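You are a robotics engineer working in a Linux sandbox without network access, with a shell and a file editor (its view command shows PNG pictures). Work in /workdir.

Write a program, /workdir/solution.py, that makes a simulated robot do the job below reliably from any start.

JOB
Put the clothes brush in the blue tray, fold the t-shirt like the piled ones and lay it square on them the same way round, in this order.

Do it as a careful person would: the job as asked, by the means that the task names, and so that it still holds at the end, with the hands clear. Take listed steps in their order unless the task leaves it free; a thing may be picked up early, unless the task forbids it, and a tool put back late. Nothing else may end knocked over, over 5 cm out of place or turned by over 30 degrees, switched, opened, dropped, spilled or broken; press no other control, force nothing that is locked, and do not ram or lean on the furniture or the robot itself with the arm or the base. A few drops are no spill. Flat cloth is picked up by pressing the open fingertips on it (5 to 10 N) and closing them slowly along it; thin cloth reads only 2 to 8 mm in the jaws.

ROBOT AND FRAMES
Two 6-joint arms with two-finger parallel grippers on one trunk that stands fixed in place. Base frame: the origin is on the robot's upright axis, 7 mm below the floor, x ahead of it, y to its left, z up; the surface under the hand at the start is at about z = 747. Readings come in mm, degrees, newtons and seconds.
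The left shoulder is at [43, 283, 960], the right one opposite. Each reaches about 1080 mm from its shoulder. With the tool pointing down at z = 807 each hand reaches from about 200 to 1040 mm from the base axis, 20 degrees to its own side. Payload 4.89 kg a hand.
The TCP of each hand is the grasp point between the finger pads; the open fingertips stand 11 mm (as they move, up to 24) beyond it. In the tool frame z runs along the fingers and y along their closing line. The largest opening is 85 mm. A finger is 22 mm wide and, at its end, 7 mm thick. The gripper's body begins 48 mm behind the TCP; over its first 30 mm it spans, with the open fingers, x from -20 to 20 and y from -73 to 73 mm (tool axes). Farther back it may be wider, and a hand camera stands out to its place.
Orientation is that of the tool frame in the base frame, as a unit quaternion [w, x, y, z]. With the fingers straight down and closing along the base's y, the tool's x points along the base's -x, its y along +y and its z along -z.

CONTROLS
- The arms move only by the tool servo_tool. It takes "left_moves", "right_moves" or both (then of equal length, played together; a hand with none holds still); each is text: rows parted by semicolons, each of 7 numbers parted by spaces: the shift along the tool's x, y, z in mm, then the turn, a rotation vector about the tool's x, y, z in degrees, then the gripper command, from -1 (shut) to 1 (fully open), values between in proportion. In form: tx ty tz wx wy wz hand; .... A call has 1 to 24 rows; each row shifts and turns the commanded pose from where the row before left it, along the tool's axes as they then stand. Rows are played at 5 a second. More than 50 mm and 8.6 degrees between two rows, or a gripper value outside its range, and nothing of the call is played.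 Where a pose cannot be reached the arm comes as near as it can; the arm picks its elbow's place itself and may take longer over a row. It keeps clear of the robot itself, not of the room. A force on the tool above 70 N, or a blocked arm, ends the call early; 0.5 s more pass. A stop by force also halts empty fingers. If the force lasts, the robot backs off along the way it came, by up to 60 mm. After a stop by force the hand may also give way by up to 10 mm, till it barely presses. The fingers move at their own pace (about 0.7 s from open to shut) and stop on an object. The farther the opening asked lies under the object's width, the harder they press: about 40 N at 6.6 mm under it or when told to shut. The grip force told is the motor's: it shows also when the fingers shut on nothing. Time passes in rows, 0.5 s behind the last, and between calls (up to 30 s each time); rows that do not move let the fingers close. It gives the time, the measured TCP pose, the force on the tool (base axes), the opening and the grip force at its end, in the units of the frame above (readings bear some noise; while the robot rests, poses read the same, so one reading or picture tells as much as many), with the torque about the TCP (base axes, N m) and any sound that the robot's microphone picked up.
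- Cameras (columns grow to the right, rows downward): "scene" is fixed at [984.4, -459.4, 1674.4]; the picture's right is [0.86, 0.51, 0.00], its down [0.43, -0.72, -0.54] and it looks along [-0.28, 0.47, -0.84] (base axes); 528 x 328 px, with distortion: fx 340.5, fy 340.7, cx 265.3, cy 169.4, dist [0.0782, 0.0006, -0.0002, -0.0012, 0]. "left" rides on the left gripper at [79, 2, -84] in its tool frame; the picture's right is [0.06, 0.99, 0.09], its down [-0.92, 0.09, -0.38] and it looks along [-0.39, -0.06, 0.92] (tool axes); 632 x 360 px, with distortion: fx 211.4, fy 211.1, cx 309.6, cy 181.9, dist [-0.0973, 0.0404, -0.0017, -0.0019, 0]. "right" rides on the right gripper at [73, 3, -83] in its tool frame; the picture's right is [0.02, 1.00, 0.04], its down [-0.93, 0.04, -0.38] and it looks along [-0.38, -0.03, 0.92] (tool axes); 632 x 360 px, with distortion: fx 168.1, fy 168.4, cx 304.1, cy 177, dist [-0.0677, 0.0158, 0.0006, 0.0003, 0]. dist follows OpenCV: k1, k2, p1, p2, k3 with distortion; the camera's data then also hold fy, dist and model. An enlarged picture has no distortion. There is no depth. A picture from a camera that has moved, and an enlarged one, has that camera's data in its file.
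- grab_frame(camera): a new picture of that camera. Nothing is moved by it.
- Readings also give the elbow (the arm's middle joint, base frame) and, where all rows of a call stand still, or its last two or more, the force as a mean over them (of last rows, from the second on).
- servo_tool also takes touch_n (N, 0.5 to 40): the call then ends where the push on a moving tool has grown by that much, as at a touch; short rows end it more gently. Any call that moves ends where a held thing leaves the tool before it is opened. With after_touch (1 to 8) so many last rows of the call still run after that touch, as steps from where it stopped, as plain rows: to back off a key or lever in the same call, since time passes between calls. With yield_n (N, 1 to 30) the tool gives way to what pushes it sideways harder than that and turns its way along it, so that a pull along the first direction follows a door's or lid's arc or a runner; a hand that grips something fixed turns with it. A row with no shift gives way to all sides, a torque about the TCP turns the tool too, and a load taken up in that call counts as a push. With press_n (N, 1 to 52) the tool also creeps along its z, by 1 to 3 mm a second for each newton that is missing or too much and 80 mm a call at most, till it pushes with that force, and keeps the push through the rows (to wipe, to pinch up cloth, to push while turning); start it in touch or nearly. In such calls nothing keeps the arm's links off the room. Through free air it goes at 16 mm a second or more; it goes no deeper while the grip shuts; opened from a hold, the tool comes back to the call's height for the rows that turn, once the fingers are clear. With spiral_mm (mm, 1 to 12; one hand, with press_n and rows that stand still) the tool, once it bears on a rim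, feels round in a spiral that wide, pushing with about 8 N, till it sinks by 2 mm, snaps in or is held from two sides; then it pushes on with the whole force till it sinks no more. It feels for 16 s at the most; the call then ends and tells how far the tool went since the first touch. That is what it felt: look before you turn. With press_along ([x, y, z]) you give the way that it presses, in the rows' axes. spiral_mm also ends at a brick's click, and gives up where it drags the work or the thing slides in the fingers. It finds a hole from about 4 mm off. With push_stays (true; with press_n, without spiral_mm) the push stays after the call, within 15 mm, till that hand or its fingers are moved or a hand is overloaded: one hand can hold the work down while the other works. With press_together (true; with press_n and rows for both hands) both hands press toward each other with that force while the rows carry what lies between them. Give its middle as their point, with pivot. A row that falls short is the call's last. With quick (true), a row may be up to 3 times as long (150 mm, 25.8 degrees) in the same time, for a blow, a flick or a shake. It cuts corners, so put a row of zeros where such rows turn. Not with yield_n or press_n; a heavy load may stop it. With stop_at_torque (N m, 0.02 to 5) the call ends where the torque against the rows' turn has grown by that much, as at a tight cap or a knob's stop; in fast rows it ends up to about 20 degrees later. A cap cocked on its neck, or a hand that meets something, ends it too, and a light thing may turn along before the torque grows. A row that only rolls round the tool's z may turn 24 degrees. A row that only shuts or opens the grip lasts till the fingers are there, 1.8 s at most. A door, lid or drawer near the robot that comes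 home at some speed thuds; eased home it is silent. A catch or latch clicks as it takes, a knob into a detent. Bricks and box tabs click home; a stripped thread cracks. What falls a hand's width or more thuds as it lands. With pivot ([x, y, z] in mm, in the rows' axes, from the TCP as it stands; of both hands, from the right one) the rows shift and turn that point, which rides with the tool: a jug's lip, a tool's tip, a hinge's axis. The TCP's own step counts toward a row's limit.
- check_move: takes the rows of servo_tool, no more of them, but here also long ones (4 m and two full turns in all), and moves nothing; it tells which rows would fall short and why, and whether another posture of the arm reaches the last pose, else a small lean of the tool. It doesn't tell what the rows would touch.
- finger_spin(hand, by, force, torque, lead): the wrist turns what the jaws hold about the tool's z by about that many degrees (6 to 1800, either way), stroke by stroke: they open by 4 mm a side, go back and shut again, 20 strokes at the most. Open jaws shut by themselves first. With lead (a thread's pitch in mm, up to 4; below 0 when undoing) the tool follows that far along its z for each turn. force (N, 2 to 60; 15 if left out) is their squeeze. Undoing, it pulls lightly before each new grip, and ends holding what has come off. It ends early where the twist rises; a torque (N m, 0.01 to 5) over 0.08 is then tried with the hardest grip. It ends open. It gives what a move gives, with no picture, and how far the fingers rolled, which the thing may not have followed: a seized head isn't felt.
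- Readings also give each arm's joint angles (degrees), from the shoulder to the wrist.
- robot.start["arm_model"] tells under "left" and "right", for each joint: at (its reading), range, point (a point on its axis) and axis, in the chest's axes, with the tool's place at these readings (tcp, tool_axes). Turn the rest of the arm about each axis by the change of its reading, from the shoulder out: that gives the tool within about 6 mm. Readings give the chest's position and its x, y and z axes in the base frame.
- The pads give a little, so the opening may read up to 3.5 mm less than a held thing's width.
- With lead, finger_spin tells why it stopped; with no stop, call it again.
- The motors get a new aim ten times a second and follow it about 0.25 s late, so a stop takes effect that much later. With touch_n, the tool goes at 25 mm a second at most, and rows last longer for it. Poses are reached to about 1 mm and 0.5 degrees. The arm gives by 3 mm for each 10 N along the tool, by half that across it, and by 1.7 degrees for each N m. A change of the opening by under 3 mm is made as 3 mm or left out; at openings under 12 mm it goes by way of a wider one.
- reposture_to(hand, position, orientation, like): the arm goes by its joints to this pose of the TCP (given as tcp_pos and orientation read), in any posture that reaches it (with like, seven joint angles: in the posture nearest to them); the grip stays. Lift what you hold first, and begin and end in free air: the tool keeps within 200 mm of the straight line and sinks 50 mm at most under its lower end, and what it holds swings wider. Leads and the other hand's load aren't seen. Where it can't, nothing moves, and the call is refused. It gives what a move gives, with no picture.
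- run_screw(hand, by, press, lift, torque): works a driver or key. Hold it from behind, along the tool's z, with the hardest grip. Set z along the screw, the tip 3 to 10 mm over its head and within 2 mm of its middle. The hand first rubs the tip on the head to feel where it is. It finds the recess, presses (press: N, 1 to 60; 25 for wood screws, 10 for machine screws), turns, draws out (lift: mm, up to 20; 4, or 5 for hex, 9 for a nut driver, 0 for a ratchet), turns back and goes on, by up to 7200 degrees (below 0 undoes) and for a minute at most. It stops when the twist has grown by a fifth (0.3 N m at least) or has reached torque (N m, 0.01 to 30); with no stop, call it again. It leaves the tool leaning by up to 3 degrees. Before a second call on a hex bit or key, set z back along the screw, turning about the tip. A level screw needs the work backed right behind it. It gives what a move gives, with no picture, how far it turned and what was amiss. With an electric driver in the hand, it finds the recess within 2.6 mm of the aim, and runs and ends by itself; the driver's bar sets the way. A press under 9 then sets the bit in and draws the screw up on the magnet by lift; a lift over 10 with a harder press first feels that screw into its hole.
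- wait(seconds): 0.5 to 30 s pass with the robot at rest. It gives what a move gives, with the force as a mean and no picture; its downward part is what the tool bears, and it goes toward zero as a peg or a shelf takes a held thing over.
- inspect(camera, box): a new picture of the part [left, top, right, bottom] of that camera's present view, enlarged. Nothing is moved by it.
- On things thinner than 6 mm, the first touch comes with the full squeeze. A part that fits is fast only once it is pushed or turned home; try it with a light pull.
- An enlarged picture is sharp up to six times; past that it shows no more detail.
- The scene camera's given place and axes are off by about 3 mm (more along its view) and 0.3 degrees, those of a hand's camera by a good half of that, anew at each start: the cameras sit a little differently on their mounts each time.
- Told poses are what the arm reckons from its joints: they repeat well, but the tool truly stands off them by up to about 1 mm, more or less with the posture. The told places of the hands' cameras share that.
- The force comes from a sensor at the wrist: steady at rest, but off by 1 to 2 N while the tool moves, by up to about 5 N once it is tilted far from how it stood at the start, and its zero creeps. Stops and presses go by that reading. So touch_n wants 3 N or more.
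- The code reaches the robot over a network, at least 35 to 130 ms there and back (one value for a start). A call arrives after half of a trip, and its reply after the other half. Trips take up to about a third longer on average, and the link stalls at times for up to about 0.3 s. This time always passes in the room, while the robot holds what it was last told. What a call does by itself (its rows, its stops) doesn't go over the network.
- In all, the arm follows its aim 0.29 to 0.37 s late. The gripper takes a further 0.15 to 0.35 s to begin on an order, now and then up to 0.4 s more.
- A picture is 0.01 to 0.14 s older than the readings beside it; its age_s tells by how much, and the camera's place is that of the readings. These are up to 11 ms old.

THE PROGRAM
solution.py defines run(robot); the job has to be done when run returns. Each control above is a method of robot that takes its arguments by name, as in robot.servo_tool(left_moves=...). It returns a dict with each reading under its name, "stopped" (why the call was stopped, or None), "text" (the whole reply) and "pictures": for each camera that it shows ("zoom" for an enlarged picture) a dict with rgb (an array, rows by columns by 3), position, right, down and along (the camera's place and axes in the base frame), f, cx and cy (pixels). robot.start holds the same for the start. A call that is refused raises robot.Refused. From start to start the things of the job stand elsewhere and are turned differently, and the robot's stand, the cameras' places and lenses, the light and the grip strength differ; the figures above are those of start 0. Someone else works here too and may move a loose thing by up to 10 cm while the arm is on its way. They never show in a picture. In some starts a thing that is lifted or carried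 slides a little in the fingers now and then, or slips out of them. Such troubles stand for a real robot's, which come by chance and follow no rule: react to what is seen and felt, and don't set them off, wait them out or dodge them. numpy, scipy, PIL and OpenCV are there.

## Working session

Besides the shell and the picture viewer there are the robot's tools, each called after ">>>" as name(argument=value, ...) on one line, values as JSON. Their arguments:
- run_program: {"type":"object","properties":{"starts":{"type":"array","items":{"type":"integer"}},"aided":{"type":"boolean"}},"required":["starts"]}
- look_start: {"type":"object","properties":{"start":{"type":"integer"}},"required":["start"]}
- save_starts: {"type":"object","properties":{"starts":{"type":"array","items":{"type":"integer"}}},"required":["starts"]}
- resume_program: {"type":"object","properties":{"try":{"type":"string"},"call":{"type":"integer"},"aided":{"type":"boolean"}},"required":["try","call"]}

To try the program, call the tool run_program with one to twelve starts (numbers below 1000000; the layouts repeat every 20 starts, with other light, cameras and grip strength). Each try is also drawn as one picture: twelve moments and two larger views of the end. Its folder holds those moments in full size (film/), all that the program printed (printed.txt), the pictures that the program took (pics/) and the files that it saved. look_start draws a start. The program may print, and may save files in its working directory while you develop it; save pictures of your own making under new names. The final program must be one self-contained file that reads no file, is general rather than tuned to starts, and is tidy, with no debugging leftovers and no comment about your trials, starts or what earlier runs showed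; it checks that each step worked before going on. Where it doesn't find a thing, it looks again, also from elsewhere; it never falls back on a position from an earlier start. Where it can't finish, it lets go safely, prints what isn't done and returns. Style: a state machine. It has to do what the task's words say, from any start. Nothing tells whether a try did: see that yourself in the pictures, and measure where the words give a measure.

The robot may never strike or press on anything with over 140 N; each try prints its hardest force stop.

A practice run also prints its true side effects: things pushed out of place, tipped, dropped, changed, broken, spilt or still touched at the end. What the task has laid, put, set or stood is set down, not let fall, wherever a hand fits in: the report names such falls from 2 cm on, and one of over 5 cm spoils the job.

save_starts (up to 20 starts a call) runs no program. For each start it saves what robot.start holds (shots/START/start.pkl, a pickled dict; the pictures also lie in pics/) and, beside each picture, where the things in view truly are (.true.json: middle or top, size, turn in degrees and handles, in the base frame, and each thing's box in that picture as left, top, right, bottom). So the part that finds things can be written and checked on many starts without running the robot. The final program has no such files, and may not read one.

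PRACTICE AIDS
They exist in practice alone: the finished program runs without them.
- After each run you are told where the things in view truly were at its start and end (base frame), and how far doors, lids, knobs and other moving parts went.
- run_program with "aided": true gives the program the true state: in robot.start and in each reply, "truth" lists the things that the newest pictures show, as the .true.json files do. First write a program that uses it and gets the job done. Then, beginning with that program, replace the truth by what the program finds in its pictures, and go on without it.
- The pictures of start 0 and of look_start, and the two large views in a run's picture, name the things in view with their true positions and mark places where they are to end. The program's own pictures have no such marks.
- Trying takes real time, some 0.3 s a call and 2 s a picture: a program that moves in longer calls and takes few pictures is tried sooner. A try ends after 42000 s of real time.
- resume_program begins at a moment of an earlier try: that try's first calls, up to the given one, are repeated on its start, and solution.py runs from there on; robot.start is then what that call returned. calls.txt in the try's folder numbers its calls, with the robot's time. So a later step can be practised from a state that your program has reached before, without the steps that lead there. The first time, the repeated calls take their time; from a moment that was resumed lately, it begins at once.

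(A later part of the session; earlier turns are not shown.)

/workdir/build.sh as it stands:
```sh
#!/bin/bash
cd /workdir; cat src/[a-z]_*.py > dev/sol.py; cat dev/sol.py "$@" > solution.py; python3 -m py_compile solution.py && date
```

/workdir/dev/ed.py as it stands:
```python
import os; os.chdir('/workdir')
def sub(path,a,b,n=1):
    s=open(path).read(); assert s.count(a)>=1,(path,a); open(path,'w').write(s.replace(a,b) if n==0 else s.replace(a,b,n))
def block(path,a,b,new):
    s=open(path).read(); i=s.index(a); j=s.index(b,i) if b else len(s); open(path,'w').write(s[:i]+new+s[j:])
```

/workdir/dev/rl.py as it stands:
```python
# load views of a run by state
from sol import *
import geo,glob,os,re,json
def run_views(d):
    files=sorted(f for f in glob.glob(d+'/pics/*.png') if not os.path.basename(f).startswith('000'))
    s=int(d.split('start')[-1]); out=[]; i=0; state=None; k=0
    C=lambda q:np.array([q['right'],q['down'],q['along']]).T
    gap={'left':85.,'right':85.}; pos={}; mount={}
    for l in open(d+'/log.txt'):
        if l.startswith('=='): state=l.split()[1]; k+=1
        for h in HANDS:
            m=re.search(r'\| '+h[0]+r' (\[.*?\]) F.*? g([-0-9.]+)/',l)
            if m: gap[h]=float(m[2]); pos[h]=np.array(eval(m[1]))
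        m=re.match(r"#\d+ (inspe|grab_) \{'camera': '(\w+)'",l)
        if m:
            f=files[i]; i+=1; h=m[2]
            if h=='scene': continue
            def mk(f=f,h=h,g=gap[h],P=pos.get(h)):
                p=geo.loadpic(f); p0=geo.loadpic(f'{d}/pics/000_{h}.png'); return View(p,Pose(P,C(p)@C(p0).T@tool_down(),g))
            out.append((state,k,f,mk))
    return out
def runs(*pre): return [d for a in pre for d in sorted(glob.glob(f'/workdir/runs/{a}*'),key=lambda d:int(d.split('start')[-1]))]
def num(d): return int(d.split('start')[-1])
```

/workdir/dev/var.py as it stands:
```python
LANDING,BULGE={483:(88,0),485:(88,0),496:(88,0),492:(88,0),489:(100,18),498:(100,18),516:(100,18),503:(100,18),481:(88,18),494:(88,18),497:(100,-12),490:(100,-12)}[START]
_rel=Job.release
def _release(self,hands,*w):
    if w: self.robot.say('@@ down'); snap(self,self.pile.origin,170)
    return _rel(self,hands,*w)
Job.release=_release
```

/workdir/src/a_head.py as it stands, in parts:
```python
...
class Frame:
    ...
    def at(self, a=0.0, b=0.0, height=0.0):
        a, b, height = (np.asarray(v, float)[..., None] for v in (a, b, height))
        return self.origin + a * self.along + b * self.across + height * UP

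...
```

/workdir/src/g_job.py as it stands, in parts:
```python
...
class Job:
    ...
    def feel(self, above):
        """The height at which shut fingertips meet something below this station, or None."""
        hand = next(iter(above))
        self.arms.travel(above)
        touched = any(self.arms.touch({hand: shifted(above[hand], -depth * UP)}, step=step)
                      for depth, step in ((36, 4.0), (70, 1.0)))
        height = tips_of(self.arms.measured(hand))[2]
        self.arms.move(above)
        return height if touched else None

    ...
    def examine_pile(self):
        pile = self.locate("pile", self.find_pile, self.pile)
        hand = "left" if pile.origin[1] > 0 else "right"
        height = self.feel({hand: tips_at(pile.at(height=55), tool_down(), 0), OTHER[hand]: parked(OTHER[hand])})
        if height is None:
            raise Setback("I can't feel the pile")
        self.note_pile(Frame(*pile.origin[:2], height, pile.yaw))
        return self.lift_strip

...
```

```bash
cd /workdir; cat dev/hook.py dev/full.py; cat dev/seq.py; cat dev/sq.py; ls; ls runs 2>/dev/null | tail -5
```

```text
import time as _time, os as _os
START=int(_os.getcwd().split('start')[-1]) if 'start' in _os.getcwd() else -1
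class Spy:
    def __init__(s,r): s._r=r; s._t=_time.time(); s._n=0; s.start=r.start; s.Refused=r.Refused; s.f=open('log.txt','w')
    def say(s,*a): print(*a,file=s.f,flush=True)
    def __getattr__(s,name):
        def call(**kw):
            rep=getattr(s._r,name)(**kw); s._n+=1
            opt={k:v for k,v in kw.items() if 'moves' not in k}
            line=f"#{s._n} {name[:5]} {opt or ''} real={_time.time()-s._t:.0f}"
            if 'left_tcp_pos' in rep and name in('servo_tool','wait'):
                line+=f" t={rep['time']}"+''.join(f" | {h[0]} {rep[h+'_tcp_pos']} F{rep[h+'_contact_force']} g{rep[h+'_finger_gap']}/{rep[h+'_gripper_force']}" for h in HANDS if h+'_moves' in kw or name=='wait').replace(', ',',')
            if name=='check_move':
                if 'short' not in rep['text']: return rep
                line+=' '+rep['text'][:200]
            else: line+=''.join(' '+l for l in rep['text'].splitlines() if 'out of reach' in l or 'sound' in l or 'hear' in l)
            s.say(line,(rep.get('stopped') or '')[:90])
            if name in('inspect','grab_frame'):
                for t in rep.get('truth') or []:
                    if t['name']=='yellow t-shirt': s.say('     T',str({k:v for k,v in t.items() if k not in('name','box','centre')}).replace('.0,',',').replace('.0]',']').replace(', ',',').replace("'",''))
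                P=[t for t in rep.get('truth') or [] if t['name']=='folded yellow t-shirt' and 'centre' in t]
                if P: t=max(P,key=lambda t:t['centre'][2]); s.say('     P',*t['centre'][:2],t['foot_top_z'][1],t['yaw'])
            return rep
        return call
def _fr(f): return 'None' if f is None else '(%.0f %.0f %.0f %.1f)'%(*f.origin,f.yaw)
Frame.__repr__=_fr
def snap(job,c,r):
    pic=job.robot.start['pictures']['scene']; u,v=project(pic,np.asarray(c,float)); k=pic['f']*r/((c-pic['position'])@pic['along'])
    if 10<u<518 and 10<v<318: job.robot.inspect(camera='scene',box=[int(max(0,u-1.4*k)),int(max(0,v-k)),int(min(528,u+1.4*k)),int(min(328,v+k))])
_run=run; PEEK=True
def _wrap(name):
    f=getattr(Job,name)
    def g(self):
        self.robot.say('==',name)
        print('==',name,file=open('notes.txt','a'))
        if name=='check_pile': self.robot.say('@@ top')
        if name=='pat_sides' and PEEK and not self.tries['pat']: self.robot.say('@@ top'); self.eyes.look_with_one(self.pile.origin,180,380)
        if name=='examine_pile' and PEEK: self.robot.say('@@ strip'); snap(self,self.shirt.at(250),260)
        if name=='lay_strip': self.robot.say('@@ over')
        try: return f(self)
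        finally:
            self.robot.say('   =>',name,'shirt',self.shirt,'pile',self.pile,'tray',self.tray,'brush',self.brush,'table %.1f'%self.table)
            if name=='finish':
                self.robot.say('@@ after'); snap(self,self.pile.origin,170); print('real',round(_time.time()-self.robot._t))
    g.__name__=name; setattr(Job,name,g)
for _n in 'survey feel_table look_for_brush aim_at_brush grasp_brush carry_brush set_brush_down examine_shirt stroke_flap fold_side examine_pile lift_strip lay_strip pat_sides check_pile finish recover'.split(): _wrap(_n)
def run(robot): _run(Spy(robot))
def _log(name,fmt):
    f=globals()[name]
    def g(*a,**k):
        r=f(*a,**k); print('   ~',name,fmt(r),file=open('notes.txt','a')); return r
    globals()[name]=g
_log('bare_area',int); _log('sticking_out',int); _log('find_print',repr); _log('top_layer',lambda p:(p.min(0),p.max(0)))
_log('find_flaps',lambda F:[(round(f.depth),int(f.area)) for f in F]); _log('fit_outline',lambda r:(r[0],round(r[1],2)))
# usage: seq.py RUNPREFIX... : every top view (hand camera above the pile) rectified + following scene zoom
import sys,glob,os,cv2,numpy as np
sys.path.insert(0,'/workdir/dev')
from ev import *
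def rect(top,F,label):
    A,B=np.meshgrid(np.arange(160,-160,-1.),np.arange(150,-150,-1.),indexing='ij')
    u,v=geo.project(top,F.at(A,B,14)); im=cv2.remap(top['rgb'],u.astype('f4'),v.astype('f4'),1)
    lg=np.log(cv2.GaussianBlur(im.astype('f4'),(0,0),1)+6); g=lg[...,1]-lg[...,2]
    m=g>(np.median(g[100:220,60:240])+np.median(g[:,:6]))/2
    from scipy import ndimage
    m=ndimage.binary_fill_holes(m); lab,n=ndimage.label(m); m=lab==lab[160,150]
    prof=' '.join('%d:%d..%d'%(a,B[160-a][m[160-a]].min(),B[160-a][m[160-a]].max()) for a in(-100,-50,0,40,75) if m[160-a].any())
    print('  ',label,'a %d..%d b %d..%d |'%(A[m].min(),A[m].max(),B[m].min(),B[m].max()),prof)
    im=np.clip(im*(215/np.percentile(im[m][:,0],80)),0,255).astype('u1')
    for k,c in ((0,(0,0,255)),(25,(255,0,0))): cv2.rectangle(im,(150-108-k,160-122-k),(150+108+k,160+122+k),c,1)
    cv2.putText(im,label,(3,12),0,.45,(255,255,255),1); return im
if __name__=='__main__':
  tiles=[]
  for d in [d for a in sys.argv[2:] for d in sorted(glob.glob(f'/workdir/runs/{a}*'),key=lambda d:int(d.split('start')[-1]))]:
    s=int(d.split('start')[-1]); F=pile_of(d,s); tag=None
    L=lambda q:'(%d %d %d)'%(*F.local(q).round(),q[2]-F.origin[2])
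    files=sorted(f for f in glob.glob(d+'/pics/*.png') if not os.path.basename(f).startswith('000')); i=-1
    lines=open(d+'/log.txt').read().splitlines()
    n=sum(1 for l in lines if re.match(r'#\d+ (inspe|grab_)',l)); files=files[len(files)-n:]
    for k,l in enumerate(lines):
        if l.startswith('@@'): tag=l.split()[1]
        if re.match(r'#\d+ (inspe|grab_)',l):
            i+=1
            if tag and tag in sys.argv[1].split(','):
                p=geo.loadpic(files[i])
                if tag=='top':
                    tiles.append(rect(p,F,f'{s} {i}'))
                    if k+1<len(lines) and lines[k+1].startswith('     T'):
                        t=ast.literal_eval(re.sub(r'([a-z_]+):',r'"\1":',lines[k+1][7:])); print('      cor',*map(L,t['corners']),'neck',L(t['neck']),'top',round(t['top_z']-F.origin[2]))
                else:
                    z=p['rgb']; h,w=z.shape[:2]; c=min(h,w); z=cv2.resize(z[h//2-c//2:h//2+c//2,w//2-int(c*.47):w//2+int(c*.47)],(300,320),interpolation=cv2.INTER_AREA).copy()
                    cv2.putText(z,f'{s} {tag}',(3,12),0,.45,(255,0,0),1); tiles.append(z)
            tag=None
  n=min(6,len(tiles))
  while len(tiles)%n: tiles.append(tiles[0]*0)
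  cv2.imwrite('/workdir/dev/sheet.png',np.vstack([np.hstack(tiles[i:i+n]) for i in range(0,len(tiles),n)])[:,:,::-1])
# squareness of the last top view of each run
from rl import *
from ev import pile_of
import sys
def measure(v,F,h):
    ch=Chart(Frame(*F.origin[:2],F.origin[2]+h,F.yaw),(-180,180),(-170,170),1); y=ch.layer([v],'yellow')[0]
    m=ndimage.binary_fill_holes(ch.pieces(ch.opened(y>.8,3),0)[0])
    fr,l,w=ch.rectangle(m); a,b=ch.a,ch.b
    rows=[i for i in range(m.shape[0]) if m[i].sum()>150]
    L=np.array([b[i][m[i]].max() for i in rows]); R=np.array([b[i][m[i]].min() for i in rows])
    return 'rect %3.0fx%3.0f fill %.2f mid (%3.0f %3.0f) yaw %2.0f | a %d..%d | L med %d max %d | R med %d max %d'%(l,w,m.sum()/l/w,*F.local(fr.origin),wrap(fr.yaw-F.yaw,90),a[m].min(),a[m].max(),np.median(L),L.max(),-np.median(R),-R.min())
for d in runs(*sys.argv[1:]):
    s=num(d); F=pile_of(d,s); V=run_views(d)
    if s%4==0: print(s,'pile ',measure([v for v in V if v[0]=='examine_pile'][-1][3](),F,-8))
    c=[v for v in V if v[0]=='check_pile']
    if c: print(s,'shirt',measure(c[-1][3](),F,18))
__pycache__
build.sh
dev
pics
runs
shots
solution.py
src
start0
023_start472
023_start474
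023_start475
023_start476
023_start478
```

```bash
cd /workdir/dev; python3 - <<'E'
from ed import *
sub('src/g_job.py','((36, 4.0), (70, 1.0))','((36, 4.0), (85, 1.0))')
sub('src/g_job.py','pile.at(height=55)','pile.at(height=66)')
E
cd ..; ./build.sh dev/hook.py dev/full.py dev/var.py
```

```text
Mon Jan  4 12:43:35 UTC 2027
```

>>> run_program(starts=[483,485,496,492,489,498,516,503,481,494,497,490], aided=true)

```text
start 483: the program ran to its end; ended at 194 s after 120 calls; force stops 0; side effects: none; picture: runs/024_start483/film.png
truly, at the start (base frame, mm): clothes brush middle [592.0, -329.0, 759.0], turned 4.0 degrees; blue tray top [745.0, 353.0, 745.0], turned -80.0 degrees; yellow t-shirt middle [635.0, -106.0, 744.0], its own corners (two of the hem, then the upper outer ends) [[357.0, 38.0, 743.0], [401.0, -322.0, 744.0], [739.0, -219.0, 772.0], [732.0, 174.0, 743.0]], the middle of its top edge [858.0, -86.0, 743.0], 98% lying open; folded yellow t-shirt middle [501.0, 292.0, 793.0], turned -71.0 degrees; folded yellow t-shirt middle [507.0, 293.0, 772.0], turned -70.0 degrees; folded yellow t-shirt middle [511.0, 300.0, 751.0], turned -72.0 degrees; blue tray middle [745.0, 353.0, 753.0], turned -80.0 degrees
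truly, at the end (base frame, mm): clothes brush middle [743.0, 350.0, 764.0], turned -80.0 degrees; blue tray top [745.0, 353.0, 745.0], turned -80.0 degrees; yellow t-shirt middle [483.0, 281.0, 818.0], its own corners (two of the hem, then the upper outer ends) [[556.0, 368.0, 810.0], [588.0, 280.0, 809.0], [515.0, 322.0, 808.0], [542.0, 249.0, 826.0]], the middle of its top edge [608.0, 321.0, 805.0], 28% lying open; red tape gun middle [495.0, 601.0, 770.0], turned 27.0 degrees
truly, parts that move: brown carton back wall turns from 90 (shut) to 0 (open) degrees: 178 at the start, 178 to 178 on the way, 178 at the end; brown carton back top flap turns from 90 (shut) to 0 (open) degrees: 0 at the start, 0 to 0 on the way, 0 at the end; brown carton back bottom flap turns from 90 (shut) to 0 (open) degrees: 0 at the start, 0 to 0 on the way, 0 at the end
real 2016

start 485: the program ran to its end; ended at 201 s after 119 calls; force stops 0; side effects: none; picture: runs/024_start485/film.png
truly, at the start (base frame, mm): clothes brush middle [475.0, -207.0, 767.0], turned 19.0 degrees; blue tray top [632.0, 501.0, 754.0], turned -77.0 degrees; yellow t-shirt middle [518.0, 45.0, 752.0], its own corners (two of the hem, then the upper outer ends) [[245.0, 201.0, 751.0], [281.0, -162.0, 752.0], [679.0, -208.0, 751.0], [625.0, 324.0, 757.0]], the middle of its top edge [692.0, 52.0, 771.0], 99% lying open; blue tray middle [632.0, 501.0, 761.0], turned -77.0 degrees; folded yellow t-shirt middle [345.0, 429.0, 801.0], turned -89.0 degrees; folded yellow t-shirt middle [348.0, 420.0, 780.0], turned -88.0 degrees; folded yellow t-shirt middle [353.0, 425.0, 760.0], turned -90.0 degrees
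truly, at the end (base frame, mm): clothes brush middle [634.0, 495.0, 772.0], turned -77.0 degrees; blue tray top [632.0, 501.0, 754.0], turned -77.0 degrees; yellow t-shirt middle [319.0, 430.0, 826.0], its own corners (two of the hem, then the upper outer ends) [[418.0, 486.0, 818.0], [418.0, 392.0, 819.0], [369.0, 451.0, 816.0], [380.0, 396.0, 831.0]], the middle of its top edge [440.0, 432.0, 813.0], 27% lying open
truly, parts that move: brown carton back wall turns from 90 (shut) to 0 (open) degrees: 178 at the start, 178 to 178 on the way, 178 at the end; brown carton back top flap turns from 90 (shut) to 0 (open) degrees: 0 at the start, 0 to 0 on the way, 0 at the end; brown carton back bottom flap turns from 90 (shut) to 0 (open) degrees: 0 at the start, 0 to 0 on the way, 0 at the end
real 2279

start 496: the program ran to its end; ended at 196 s after 119 calls; force stops 0; side effects: none; picture: runs/024_start496/film.png
truly, at the start (base frame, mm): clothes brush middle [361.0, -255.0, 762.0], turned -16.0 degrees; blue tray top [748.0, 367.0, 749.0], turned -103.0 degrees; yellow t-shirt middle [559.0, -33.0, 747.0], its own corners (two of the hem, then the upper outer ends) [[303.0, 156.0, 746.0], [441.0, -123.0, 773.0], [670.0, -313.0, 747.0], [694.0, 235.0, 747.0]], the middle of its top edge [778.0, -44.0, 746.0], 99% lying open; folded yellow t-shirt middle [492.0, 413.0, 797.0], turned -86.0 degrees; folded yellow t-shirt middle [498.0, 412.0, 776.0], turned -85.0 degrees; folded yellow t-shirt middle [504.0, 417.0, 755.0], turned -87.0 degrees; blue tray middle [748.0, 367.0, 757.0], turned -103.0 degrees
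truly, at the end (base frame, mm): clothes brush middle [745.0, 359.0, 767.0], turned -103.0 degrees; blue tray top [748.0, 367.0, 749.0], turned -103.0 degrees; yellow t-shirt middle [485.0, 408.0, 822.0], its own corners (two of the hem, then the upper outer ends) [[566.0, 451.0, 809.0], [582.0, 379.0, 810.0], [521.0, 390.0, 815.0], [542.0, 372.0, 839.0]], the middle of its top edge [593.0, 409.0, 811.0], 25% lying open; red tape gun middle [451.0, 685.0, 774.0], turned 34.0 degrees
truly, parts that move: brown carton right top flap turns from 90 (shut) to 0 (open) degrees: -0 at the start, -0 to -0 on the way, -0 at the end; brown carton right wall turns from 90 (shut) to 0 (open) degrees: 2 at the start, 2 to 2 on the way, 2 at the end; brown carton back top flap turns from 90 (shut) to 0 (open) degrees: 0 at the start, 0 to 0 on the way, 0 at the end; brown carton back wall turns from 90 (shut) to 0 (open) degrees: 178 at the start, 178 to 178 on the way, 178 at the end; brown carton back bottom flap turns from 90 (shut) to 0 (open) degrees: 0 at the start, 0 to 0 on the way, 0 at the end
real 2103

start 492: the program ran to its end; ended at 179 s after 108 calls; force stops 0; side effects: none; picture: runs/024_start492/film.png
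truly, at the start (base frame, mm): clothes brush middle [534.0, -315.0, 754.0], turned 0.0 degrees; blue tray top [759.0, 350.0, 741.0], turned -68.0 degrees; yellow t-shirt middle [638.0, -72.0, 739.0], its own corners (two of the hem, then the upper outer ends) [[362.0, 85.0, 738.0], [397.0, -278.0, 739.0], [791.0, -333.0, 739.0], [738.0, 214.0, 739.0]], the middle of its top edge [861.0, -50.0, 738.0], 100% lying open; folded yellow t-shirt middle [486.0, 350.0, 788.0], turned -54.0 degrees; folded yellow t-shirt middle [492.0, 346.0, 767.0], turned -53.0 degrees; folded yellow t-shirt middle [494.0, 354.0, 747.0], turned -56.0 degrees; blue tray middle [759.0, 350.0, 748.0], turned -68.0 degrees
truly, at the end (base frame, mm): clothes brush middle [760.0, 348.0, 759.0], turned -68.0 degrees; blue tray top [759.0, 350.0, 741.0], turned -68.0 degrees; yellow t-shirt middle [482.0, 346.0, 812.0], its own corners (two of the hem, then the upper outer ends) [[530.0, 425.0, 805.0], [565.0, 390.0, 800.0], [521.0, 398.0, 816.0], [547.0, 370.0, 823.0]], the middle of its top edge [585.0, 402.0, 800.0], 27% lying open
truly, parts that move: brown carton right top flap turns from 90 (shut) to 0 (open) degrees: -0 at the start, -0 to -0 on the way, -0 at the end; brown carton back wall turns from 90 (shut) to 0 (open) degrees: 178 at the start, 178 to 178 on the way, 178 at the end; brown carton back top flap turns from 90 (shut) to 0 (open) degrees: 0 at the start, 0 to 0 on the way, 0 at the end
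real 2081

start 489: the program ran to its end; ended at 186 s after 118 calls; force stops 0; side effects: none; picture: runs/024_start489/film.png
truly, at the start (base frame, mm): clothes brush middle [344.0, -238.0, 759.0], turned 12.0 degrees; blue tray top [687.0, 417.0, 745.0], turned -107.0 degrees; yellow t-shirt middle [495.0, -16.0, 744.0], its own corners (two of the hem, then the upper outer ends) [[237.0, 171.0, 743.0], [237.0, -191.0, 743.0], [624.0, -283.0, 743.0], [567.0, 85.0, 756.0]], the middle of its top edge [718.0, -8.0, 743.0], 98% lying open; folded yellow t-shirt middle [410.0, 437.0, 793.0], turned -69.0 degrees; blue tray middle [687.0, 417.0, 753.0], turned -107.0 degrees; folded yellow t-shirt middle [416.0, 432.0, 772.0], turned -68.0 degrees; folded yellow t-shirt middle [419.0, 441.0, 751.0], turned -71.0 degrees; red tape gun middle [404.0, 694.0, 770.0], turned -22.0 degrees
truly, at the end (base frame, mm): clothes brush middle [689.0, 415.0, 764.0], turned -108.0 degrees; blue tray top [687.0, 417.0, 745.0], turned -107.0 degrees; yellow t-shirt middle [401.0, 434.0, 817.0], its own corners (two of the hem, then the upper outer ends) [[483.0, 498.0, 808.0], [504.0, 441.0, 813.0], [449.0, 433.0, 808.0], [472.0, 412.0, 827.0]], the middle of its top edge [520.0, 473.0, 805.0], 27% lying open; red tape gun middle [404.0, 694.0, 770.0], turned -22.0 degrees
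truly, parts that move: brown carton right wall turns from 90 (shut) to 0 (open) degrees: 2 at the start, 2 to 2 on the way, 2 at the end; brown carton right top flap turns from 90 (shut) to 0 (open) degrees: -0 at the start, -0 to -0 on the way, -0 at the end; brown carton back wall turns from 90 (shut) to 0 (open) degrees: 178 at the start, 178 to 178 on the way, 178 at the end; brown carton back top flap turns from 90 (shut) to 0 (open) degrees: 0 at the start, 0 to 0 on the way, 0 at the end; brown carton back bottom flap turns from 90 (shut) to 0 (open) degrees: 0 at the start, 0 to 0 on the way, 0 at the end
real 1860

start 498: the program ran to its end; ended at 180 s after 108 calls; force stops 0; side effects: none; picture: runs/024_start498/film.png
truly, at the start (base frame, mm): clothes brush middle [429.0, -445.0, 762.0], turned 6.0 degrees; blue tray top [773.0, 177.0, 749.0], turned -93.0 degrees; yellow t-shirt middle [559.0, -218.0, 747.0], its own corners (two of the hem, then the upper outer ends) [[322.0, -7.0, 746.0], [280.0, -369.0, 748.0], [653.0, -506.0, 747.0], [716.0, 40.0, 747.0]], the middle of its top edge [781.0, -244.0, 746.0], 100% lying open; folded yellow t-shirt middle [543.0, 246.0, 797.0], turned -87.0 degrees; folded yellow t-shirt middle [550.0, 245.0, 776.0], turned -86.0 degrees; folded yellow t-shirt middle [555.0, 251.0, 755.0], turned -89.0 degrees; blue tray middle [773.0, 177.0, 757.0], turned -93.0 degrees
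truly, at the end (base frame, mm): clothes brush middle [775.0, 176.0, 767.0], turned -93.0 degrees; blue tray top [773.0, 177.0, 749.0], turned -93.0 degrees; yellow t-shirt middle [534.0, 245.0, 821.0], its own corners (two of the hem, then the upper outer ends) [[633.0, 317.0, 812.0], [633.0, 202.0, 811.0], [583.0, 269.0, 812.0], [590.0, 223.0, 817.0]], the middle of its top edge [653.0, 252.0, 809.0], 28% lying open
truly, parts that move: brown carton right top flap turns from 90 (shut) to 0 (open) degrees: -0 at the start, -0 to -0 on the way, -0 at the end; brown carton back top flap turns from 90 (shut) to 0 (open) degrees: 0 at the start, 0 to 0 on the way, 0 at the end; brown carton back bottom flap turns from 90 (shut) to 0 (open) degrees: 0 at the start, 0 to 0 on the way, 0 at the end
real 2169

start 516: the program ran to its end; ended at 208 s after 119 calls; force stops 0; side effects: none; picture: runs/024_start516/film.png
truly, at the start (base frame, mm): clothes brush middle [361.0, -255.0, 762.0], turned -16.0 degrees; blue tray top [748.0, 367.0, 749.0], turned -103.0 degrees; yellow t-shirt middle [559.0, -32.0, 747.0], its own corners (two of the hem, then the upper outer ends) [[303.0, 156.0, 746.0], [442.0, -123.0, 773.0], [670.0, -313.0, 747.0], [694.0, 235.0, 747.0]], the middle of its top edge [778.0, -44.0, 746.0], 99% lying open; folded yellow t-shirt middle [492.0, 413.0, 797.0], turned -86.0 degrees; folded yellow t-shirt middle [498.0, 412.0, 776.0], turned -85.0 degrees; folded yellow t-shirt middle [503.0, 417.0, 755.0], turned -87.0 degrees; blue tray middle [748.0, 367.0, 757.0], turned -103.0 degrees
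truly, at the end (base frame, mm): clothes brush middle [750.0, 365.0, 767.0], turned -103.0 degrees; blue tray top [748.0, 367.0, 749.0], turned -103.0 degrees; yellow t-shirt middle [476.0, 412.0, 820.0], its own corners (two of the hem, then the upper outer ends) [[578.0, 488.0, 812.0], [577.0, 392.0, 814.0], [515.0, 447.0, 811.0], [520.0, 392.0, 824.0]], the middle of its top edge [598.0, 421.0, 809.0], 28% lying open; red tape gun middle [451.0, 685.0, 774.0], turned 34.0 degrees
truly, parts that move: brown carton back wall turns from 90 (shut) to 0 (open) degrees: 178 at the start, 178 to 178 on the way, 178 at the end; brown carton back bottom flap turns from 90 (shut) to 0 (open) degrees: 0 at the start, 0 to 0 on the way, 0 at the end
real 2348

start 503: the program ran to its end; ended at 182 s after 117 calls; force stops 0; side effects: none; picture: runs/024_start503/film.png
truly, at the start (base frame, mm): clothes brush middle [592.0, -329.0, 759.0], turned 4.0 degrees; blue tray top [745.0, 353.0, 745.0], turned -80.0 degrees; yellow t-shirt middle [635.0, -106.0, 744.0], its own corners (two of the hem, then the upper outer ends) [[357.0, 38.0, 743.0], [401.0, -322.0, 744.0], [739.0, -219.0, 772.0], [732.0, 174.0, 743.0]], the middle of its top edge [858.0, -86.0, 743.0], 98% lying open; folded yellow t-shirt middle [501.0, 292.0, 793.0], turned -71.0 degrees; folded yellow t-shirt middle [507.0, 293.0, 772.0], turned -70.0 degrees; folded yellow t-shirt middle [511.0, 300.0, 751.0], turned -72.0 degrees; blue tray middle [745.0, 353.0, 753.0], turned -80.0 degrees
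truly, at the end (base frame, mm): clothes brush middle [746.0, 352.0, 764.0], turned -79.0 degrees; blue tray top [745.0, 353.0, 745.0], turned -80.0 degrees; yellow t-shirt middle [485.0, 287.0, 818.0], its own corners (two of the hem, then the upper outer ends) [[566.0, 361.0, 814.0], [599.0, 296.0, 807.0], [529.0, 326.0, 817.0], [543.0, 248.0, 833.0]], the middle of its top edge [602.0, 306.0, 805.0], 27% lying open; red tape gun middle [495.0, 601.0, 770.0], turned 27.0 degrees
truly, parts that move: brown carton back bottom flap turns from 90 (shut) to 0 (open) degrees: 0 at the start, 0 to 0 on the way, 0 at the end
real 1869

start 481: the program ran to its end; ended at 192 s after 120 calls; force stops 0; side effects: none; picture: runs/024_start481/film.png
truly, at the start (base frame, mm): clothes brush middle [291.0, -325.0, 751.0], turned -26.0 degrees; blue tray top [641.0, 346.0, 738.0], turned -107.0 degrees; yellow t-shirt middle [484.0, -92.0, 737.0], its own corners (two of the hem, then the upper outer ends) [[231.0, 101.0, 736.0], [224.0, -263.0, 736.0], [610.0, -361.0, 736.0], [530.0, -5.0, 747.0]], the middle of its top edge [710.0, -89.0, 736.0], 98% lying open; blue tray middle [641.0, 346.0, 746.0], turned -107.0 degrees; folded yellow t-shirt middle [395.0, 313.0, 786.0], turned -114.0 degrees; folded yellow t-shirt middle [394.0, 306.0, 765.0], turned -113.0 degrees; folded yellow t-shirt middle [402.0, 311.0, 744.0], turned -115.0 degrees
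truly, at the end (base frame, mm): clothes brush middle [642.0, 348.0, 756.0], turned -107.0 degrees; blue tray top [641.0, 346.0, 738.0], turned -107.0 degrees; yellow t-shirt middle [372.0, 325.0, 811.0], its own corners (two of the hem, then the upper outer ends) [[495.0, 333.0, 802.0], [448.0, 234.0, 805.0], [429.0, 342.0, 804.0], [402.0, 285.0, 807.0]], the middle of its top edge [481.0, 271.0, 798.0], 28% lying open; red tape gun middle [406.0, 690.0, 763.0], turned -24.0 degrees
real 2246

start 494: the program ran to its end; ended at 181 s after 109 calls; force stops 0; side effects: none; picture: runs/024_start494/film.png
truly, at the start (base frame, mm): clothes brush middle [380.0, -300.0, 748.0], turned 4.0 degrees; blue tray top [725.0, 375.0, 735.0], turned -73.0 degrees; yellow t-shirt middle [579.0, -59.0, 732.0], its own corners (two of the hem, then the upper outer ends) [[322.0, 127.0, 732.0], [316.0, -237.0, 733.0], [701.0, -336.0, 733.0], [711.0, 213.0, 733.0]], the middle of its top edge [803.0, -63.0, 732.0], 100% lying open; folded yellow t-shirt middle [481.0, 343.0, 782.0], turned -99.0 degrees; folded yellow t-shirt middle [482.0, 330.0, 761.0], turned -98.0 degrees; folded yellow t-shirt middle [488.0, 333.0, 740.0], turned -101.0 degrees; blue tray middle [725.0, 375.0, 742.0], turned -73.0 degrees
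truly, at the end (base frame, mm): clothes brush middle [725.0, 378.0, 753.0], turned 107.0 degrees; blue tray top [725.0, 375.0, 735.0], turned -73.0 degrees; yellow t-shirt middle [474.0, 344.0, 808.0], its own corners (two of the hem, then the upper outer ends) [[549.0, 372.0, 794.0], [551.0, 273.0, 794.0], [519.0, 364.0, 819.0], [514.0, 308.0, 813.0]], the middle of its top edge [594.0, 328.0, 794.0], 27% lying open
truly, parts that move: brown carton back wall turns from 90 (shut) to 0 (open) degrees: 178 at the start, 178 to 178 on the way, 178 at the end
real 1883

start 497: the program ran to its end; ended at 213 s after 128 calls; force stops 0; side effects: none; picture: runs/024_start497/film.png
truly, at the start (base frame, mm): clothes brush middle [445.0, -415.0, 752.0], turned -11.0 degrees; blue tray top [765.0, 241.0, 739.0], turned -80.0 degrees; yellow t-shirt middle [581.0, -156.0, 737.0], its own corners (two of the hem, then the upper outer ends) [[331.0, 40.0, 736.0], [312.0, -325.0, 738.0], [693.0, -437.0, 737.0], [721.0, 112.0, 737.0]], the middle of its top edge [804.0, -167.0, 736.0], 100% lying open; folded yellow t-shirt middle [473.0, 259.0, 787.0], turned -84.0 degrees; folded yellow t-shirt middle [479.0, 258.0, 766.0], turned -83.0 degrees; folded yellow t-shirt middle [485.0, 265.0, 745.0], turned -86.0 degrees; blue tray middle [765.0, 241.0, 747.0], turned -80.0 degrees
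truly, at the end (base frame, mm): clothes brush middle [763.0, 238.0, 757.0], turned -80.0 degrees; blue tray top [765.0, 241.0, 739.0], turned -80.0 degrees; yellow t-shirt middle [470.0, 259.0, 814.0], its own corners (two of the hem, then the upper outer ends) [[532.0, 331.0, 819.0], [557.0, 235.0, 803.0], [531.0, 311.0, 817.0], [524.0, 223.0, 826.0]], the middle of its top edge [595.0, 274.0, 795.0], 27% lying open
truly, parts that move: brown carton right wall turns from 90 (shut) to 0 (open) degrees: 2 at the start, 2 to 2 on the way, 2 at the end; brown carton right top flap turns from 90 (shut) to 0 (open) degrees: -0 at the start, -0 to -0 on the way, -0 at the end; brown carton back wall turns from 90 (shut) to 0 (open) degrees: 178 at the start, 178 to 178 on the way, 178 at the end; brown carton back top flap turns from 90 (shut) to 0 (open) degrees: 0 at the start, 0 to 0 on the way, 0 at the end; brown carton back bottom flap turns from 90 (shut) to 0 (open) degrees: 0 at the start, 0 to 0 on the way, 0 at the end
real 2362

start 490: the program ran to its end; ended at 187 s after 110 calls; force stops 0; side effects: none; picture: runs/024_start490/film.png
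truly, at the start (base frame, mm): clothes brush middle [428.0, -295.0, 756.0], turned -27.0 degrees; blue tray top [668.0, 399.0, 743.0], turned -90.0 degrees; yellow t-shirt middle [508.0, -15.0, 742.0], its own corners (two of the hem, then the upper outer ends) [[241.0, 154.0, 740.0], [258.0, -210.0, 741.0], [641.0, -236.0, 756.0], [625.0, 262.0, 741.0]], the middle of its top edge [729.0, -10.0, 740.0], 100% lying open; blue tray middle [668.0, 399.0, 751.0], turned -90.0 degrees; folded yellow t-shirt middle [360.0, 420.0, 791.0], turned -94.0 degrees; folded yellow t-shirt middle [362.0, 409.0, 770.0], turned -93.0 degrees; folded yellow t-shirt middle [368.0, 412.0, 749.0], turned -96.0 degrees
truly, at the end (base frame, mm): clothes brush middle [663.0, 402.0, 761.0], turned 90.0 degrees; blue tray top [668.0, 399.0, 743.0], turned -90.0 degrees; yellow t-shirt middle [353.0, 424.0, 814.0], its own corners (two of the hem, then the upper outer ends) [[455.0, 473.0, 812.0], [446.0, 395.0, 804.0], [412.0, 447.0, 806.0], [410.0, 393.0, 825.0]], the middle of its top edge [464.0, 410.0, 803.0], 26% lying open; red tape gun middle [459.0, 720.0, 768.0], turned -42.0 degrees
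truly, parts that move: brown carton right top flap turns from 90 (shut) to 0 (open) degrees: -0 at the start, -0 to -0 on the way, -0 at the end; brown carton back top flap turns from 90 (shut) to 0 (open) degrees: 0 at the start, 0 to 0 on the way, 0 at the end; brown carton back wall turns from 90 (shut) to 0 (open) degrees: 178 at the start, 178 to 178 on the way, 178 at the end; brown carton back bottom flap turns from 90 (shut) to 0 (open) degrees: 0 at the start, 0 to 0 on the way, 0 at the end
real 2071
```

```bash
cd /workdir; python3 dev/seq.py top 024 > /tmp/seq.txt; grep -A1 ' a ' /tmp/seq.txt | grep -v '^--' | sed 's/|.*//' | paste - -; cd dev; python3 sq.py 024; cat ../runs/024*/printed.txt
```

```text
   481 28 a -142..108 b -114..120 	      cor (-131 -100 15) (84 -107 22) (79 112 22) (-122 100 39) neck (96 -3 3) top 43
   481 29 a -142..110 b -112..116 	      cor (-131 -100 15) (90 -100 29) (90 95 29) (-122 100 39) neck (96 -4 2) top 43
   483 29 a -143..120 b -118..108 	      cor (-123 87 44) (-125 -96 27) (99 -117 3) (101 96 11) neck (111 -7 2) top 46
   483 30 a -143..121 b -115..108 	      cor (-123 87 44) (-124 -97 27) (105 -108 14) (100 96 10) neck (111 -7 2) top 46
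   485 28 a -145..111 b -117..118 	      cor (-125 -93 36) (85 -117 6) (92 112 16) (-124 92 17) neck (95 2 2) top 51
   485 29 a -144..111 b -113..111 	      cor (-126 -94 36) (93 -101 20) (93 106 14) (-124 92 17) neck (95 1 2) top 51
   489 28 a -130..151 b -111..150 	      cor (-114 90 21) (-115 -80 34) (99 -109 8) (105 102 13) neck (116 -6 2) top 42
   489 29 a -129..124 b -107..105 	      cor (-113 90 21) (-115 -80 34) (97 -105 6) (110 95 15) neck (116 -6 2) top 42
   490 26 a -134..115 b -105..120 	      cor (-115 -88 15) (107 -104 9) (101 110 18) (-120 87 23) neck (104 -1 2) top 39
   490 27 a -134..115 b -104..106 	      cor (-115 -88 15) (105 -104 9) (101 104 22) (-119 87 23) neck (104 -3 2) top 39
   492 26 a -123..119 b -116..112 	      cor (-112 86 21) (-105 -94 12) (94 -118 -10) (110 88 9) neck (110 -16 1) top 41
   492 27 a -123..119 b -116..106 	      cor (-111 86 22) (-105 -94 12) (94 -118 -10) (112 84 12) neck (111 -16 1) top 41
   494 26 a -120..123 b -110..115 	      cor (-108 -101 23) (108 -98 12) (108 103 15) (-105 98 37) neck (114 4 2) top 41
   494 27 a -120..123 b -110..111 	      cor (-108 -101 23) (108 -98 13) (109 99 16) (-104 98 37) neck (114 3 2) top 41
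   496 28 a -122..112 b -109..100 	      cor (-104 88 26) (-102 -99 6) (106 -100 1) (98 96 2) neck (100 -11 4) top 40
   496 29 a -122..112 b -106..99 	      cor (-104 88 26) (-102 -99 6) (112 -94 7) (105 89 6) neck (100 -11 4) top 40
   497 30 a -124..127 b -111..119 	      cor (-110 93 27) (-110 -94 17) (112 -108 6) (106 106 7) neck (122 3 0) top 45
   497 31 a -124..126 b -110..114 	      cor (-110 93 27) (-110 -94 17) (112 -107 6) (107 104 10) neck (123 2 -2) top 45
   498 26 a -129..125 b -116..117 	      cor (-118 92 21) (-114 -97 24) (105 -111 21) (99 108 23) neck (110 0 2) top 37
   498 27 a -129..124 b -114..112 	      cor (-118 93 21) (-114 -97 24) (104 -111 18) (99 105 22) neck (110 0 2) top 37
   503 28 a -137..120 b -101..107 	      cor (-124 94 33) (-119 -96 28) (101 -95 18) (103 91 20) neck (100 -20 2) top 41
   503 29 a -137..120 b -101..106 	      cor (-124 94 33) (-119 -96 28) (101 -94 18) (103 91 19) neck (100 -20 2) top 41
   516 28 a -139..123 b -112..116 	      cor (-133 90 28) (-116 -103 6) (103 -102 22) (91 106 23) neck (106 1 2) top 36
   516 29 a -139..123 b -111..115 	      cor (-133 90 28) (-115 -103 6) (104 -101 21) (91 106 22) neck (106 1 2) top 36
481 shirt rect 250x224 fill 0.91 mid (-17   2) yaw  0 | a -141..108 | L med 108 max 114 | R med 108 max 110
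483 shirt rect 259x221 fill 0.88 mid (-12  -4) yaw  1 | a -141..118 | L med 95 max 107 | R med 111 max 113
485 shirt rect 252x220 fill 0.90 mid (-17  -1) yaw  0 | a -143..109 | L med 105 max 109 | R med 108 max 111
489 shirt rect 248x210 fill 0.90 mid ( -3  -0) yaw -1 | a -128..121 | L med 97 max 104 | R med 100 max 105
490 shirt rect 242x207 fill 0.88 mid (-10  -0) yaw  1 | a -132..112 | L med 97 max 104 | R med 100 max 102
492 pile  rect 231x205 fill 0.93 mid ( -3  -2) yaw  1 | a -117..113 | L med 97 max 101 | R med 102 max 104
492 shirt rect 238x219 fill 0.86 mid ( -3  -3) yaw -1 | a -122..117 | L med 98 max 105 | R med 106 max 114
494 shirt rect 239x219 fill 0.91 mid (  1  -0) yaw  1 | a -118..121 | L med 106 max 110 | R med 102 max 108
496 pile  rect 230x207 fill 0.92 mid ( -3  -2) yaw  1 | a -118..112 | L med 97 max 102 | R med 103 max 105
496 shirt rect 230x201 fill 0.92 mid ( -4  -5) yaw  1 | a -120..110 | L med 93 max 97 | R med 100 max 104
497 shirt rect 242x220 fill 0.91 mid ( -1  -1) yaw  3 | a -123..123 | L med 107 max 112 | R med 102 max 108
498 shirt rect 250x224 fill 0.88 mid ( -3  -1) yaw  0 | a -128..122 | L med 106 max 111 | R med 105 max 112
503 shirt rect 255x204 fill 0.91 mid ( -9   2) yaw  1 | a -136..117 | L med 102 max 105 | R med 96 max 99
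516 pile  rect 232x208 fill 0.92 mid ( -1  -2) yaw  1 | a -117..115 | L med 98 max 103 | R med 103 max 105
516 shirt rect 255x221 fill 0.89 mid ( -8   1) yaw  2 | a -137..120 | L med 104 max 113 | R med 106 max 109
real 2246
real 2016
real 2279
real 1860
real 2071
real 2081
real 1883
real 2103
real 2362
real 2169
real 1869
real 2348
```

View /workdir/dev/sheet.png

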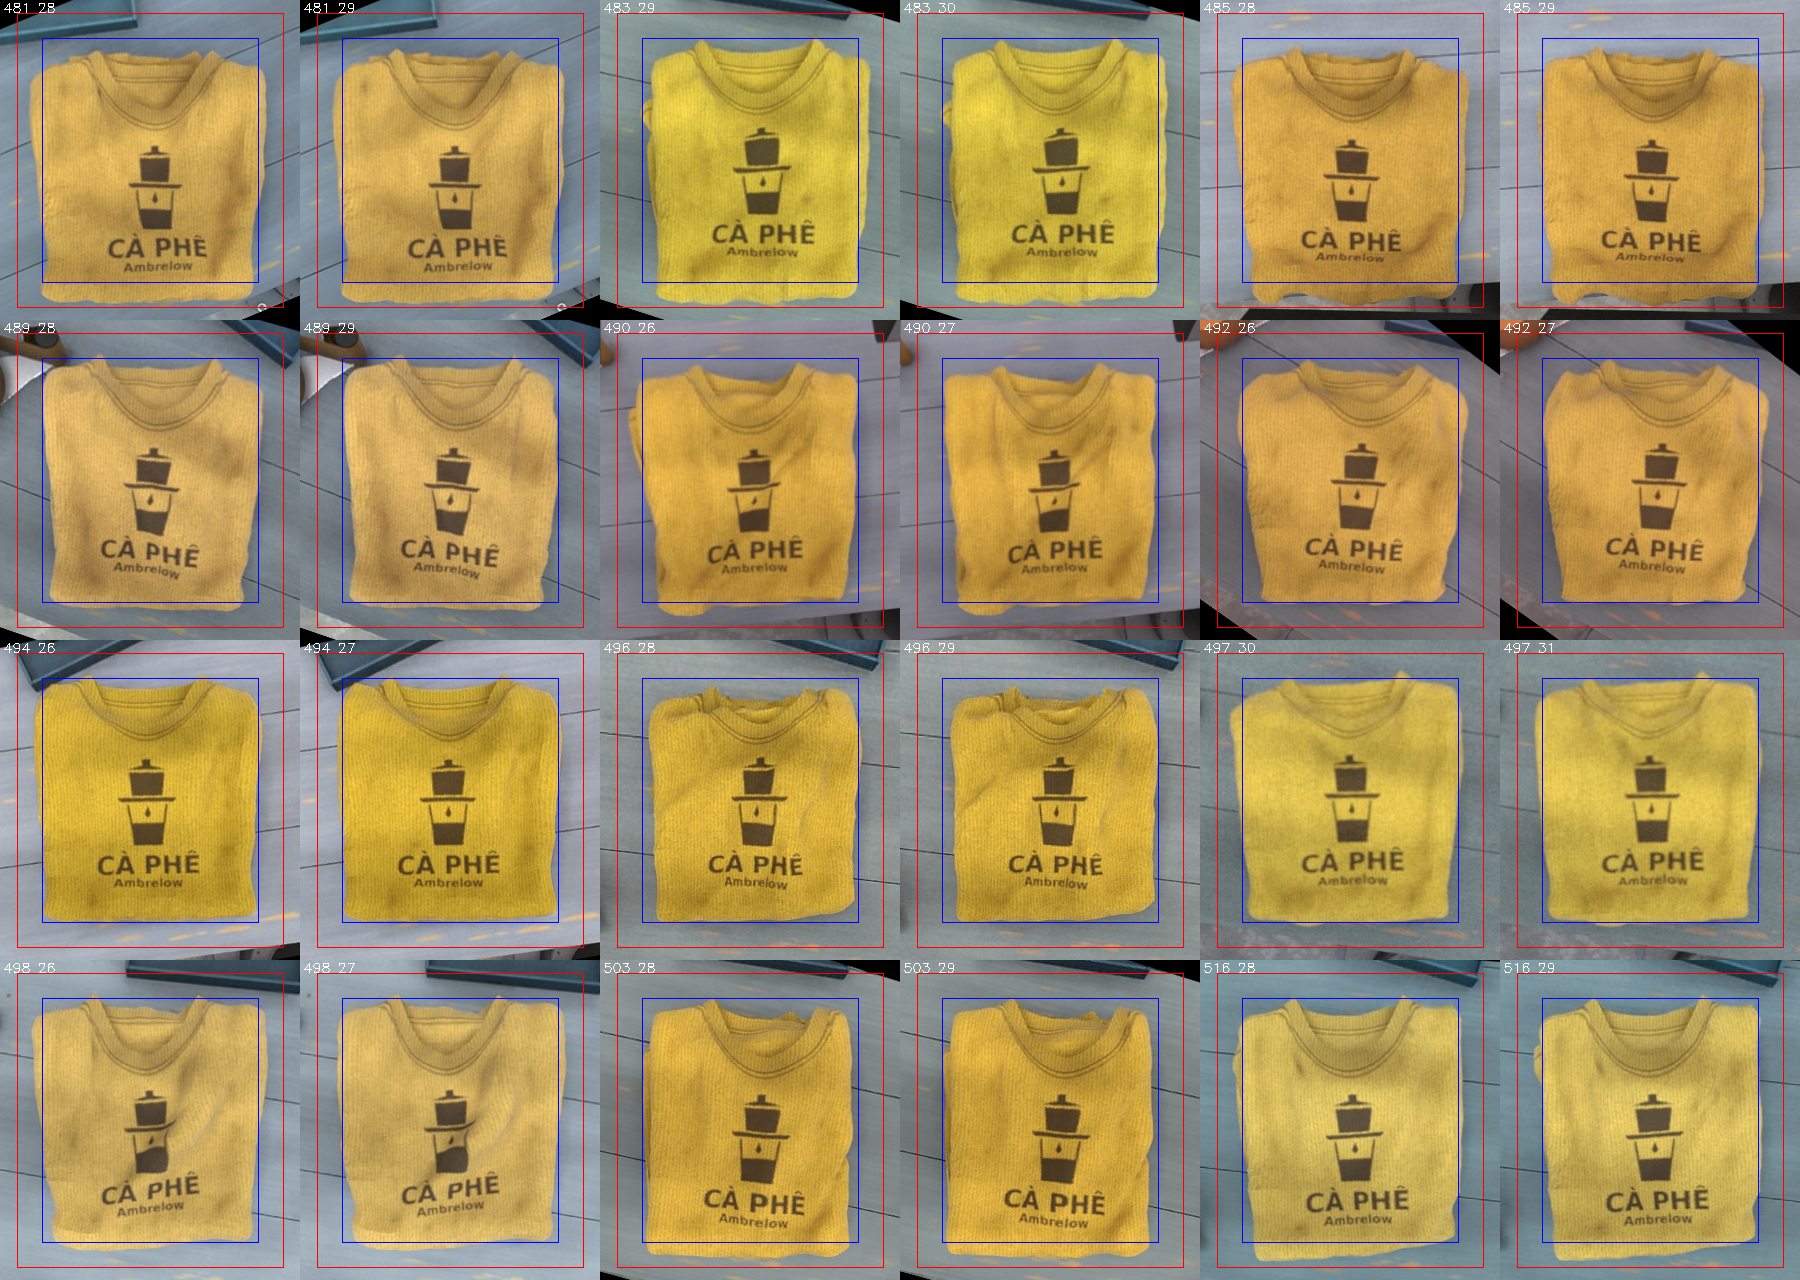

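```bash
cd /workdir; python3 dev/seq.py down,after 024 > /tmp/seq.txt; echo ok
```

```text
ok
```

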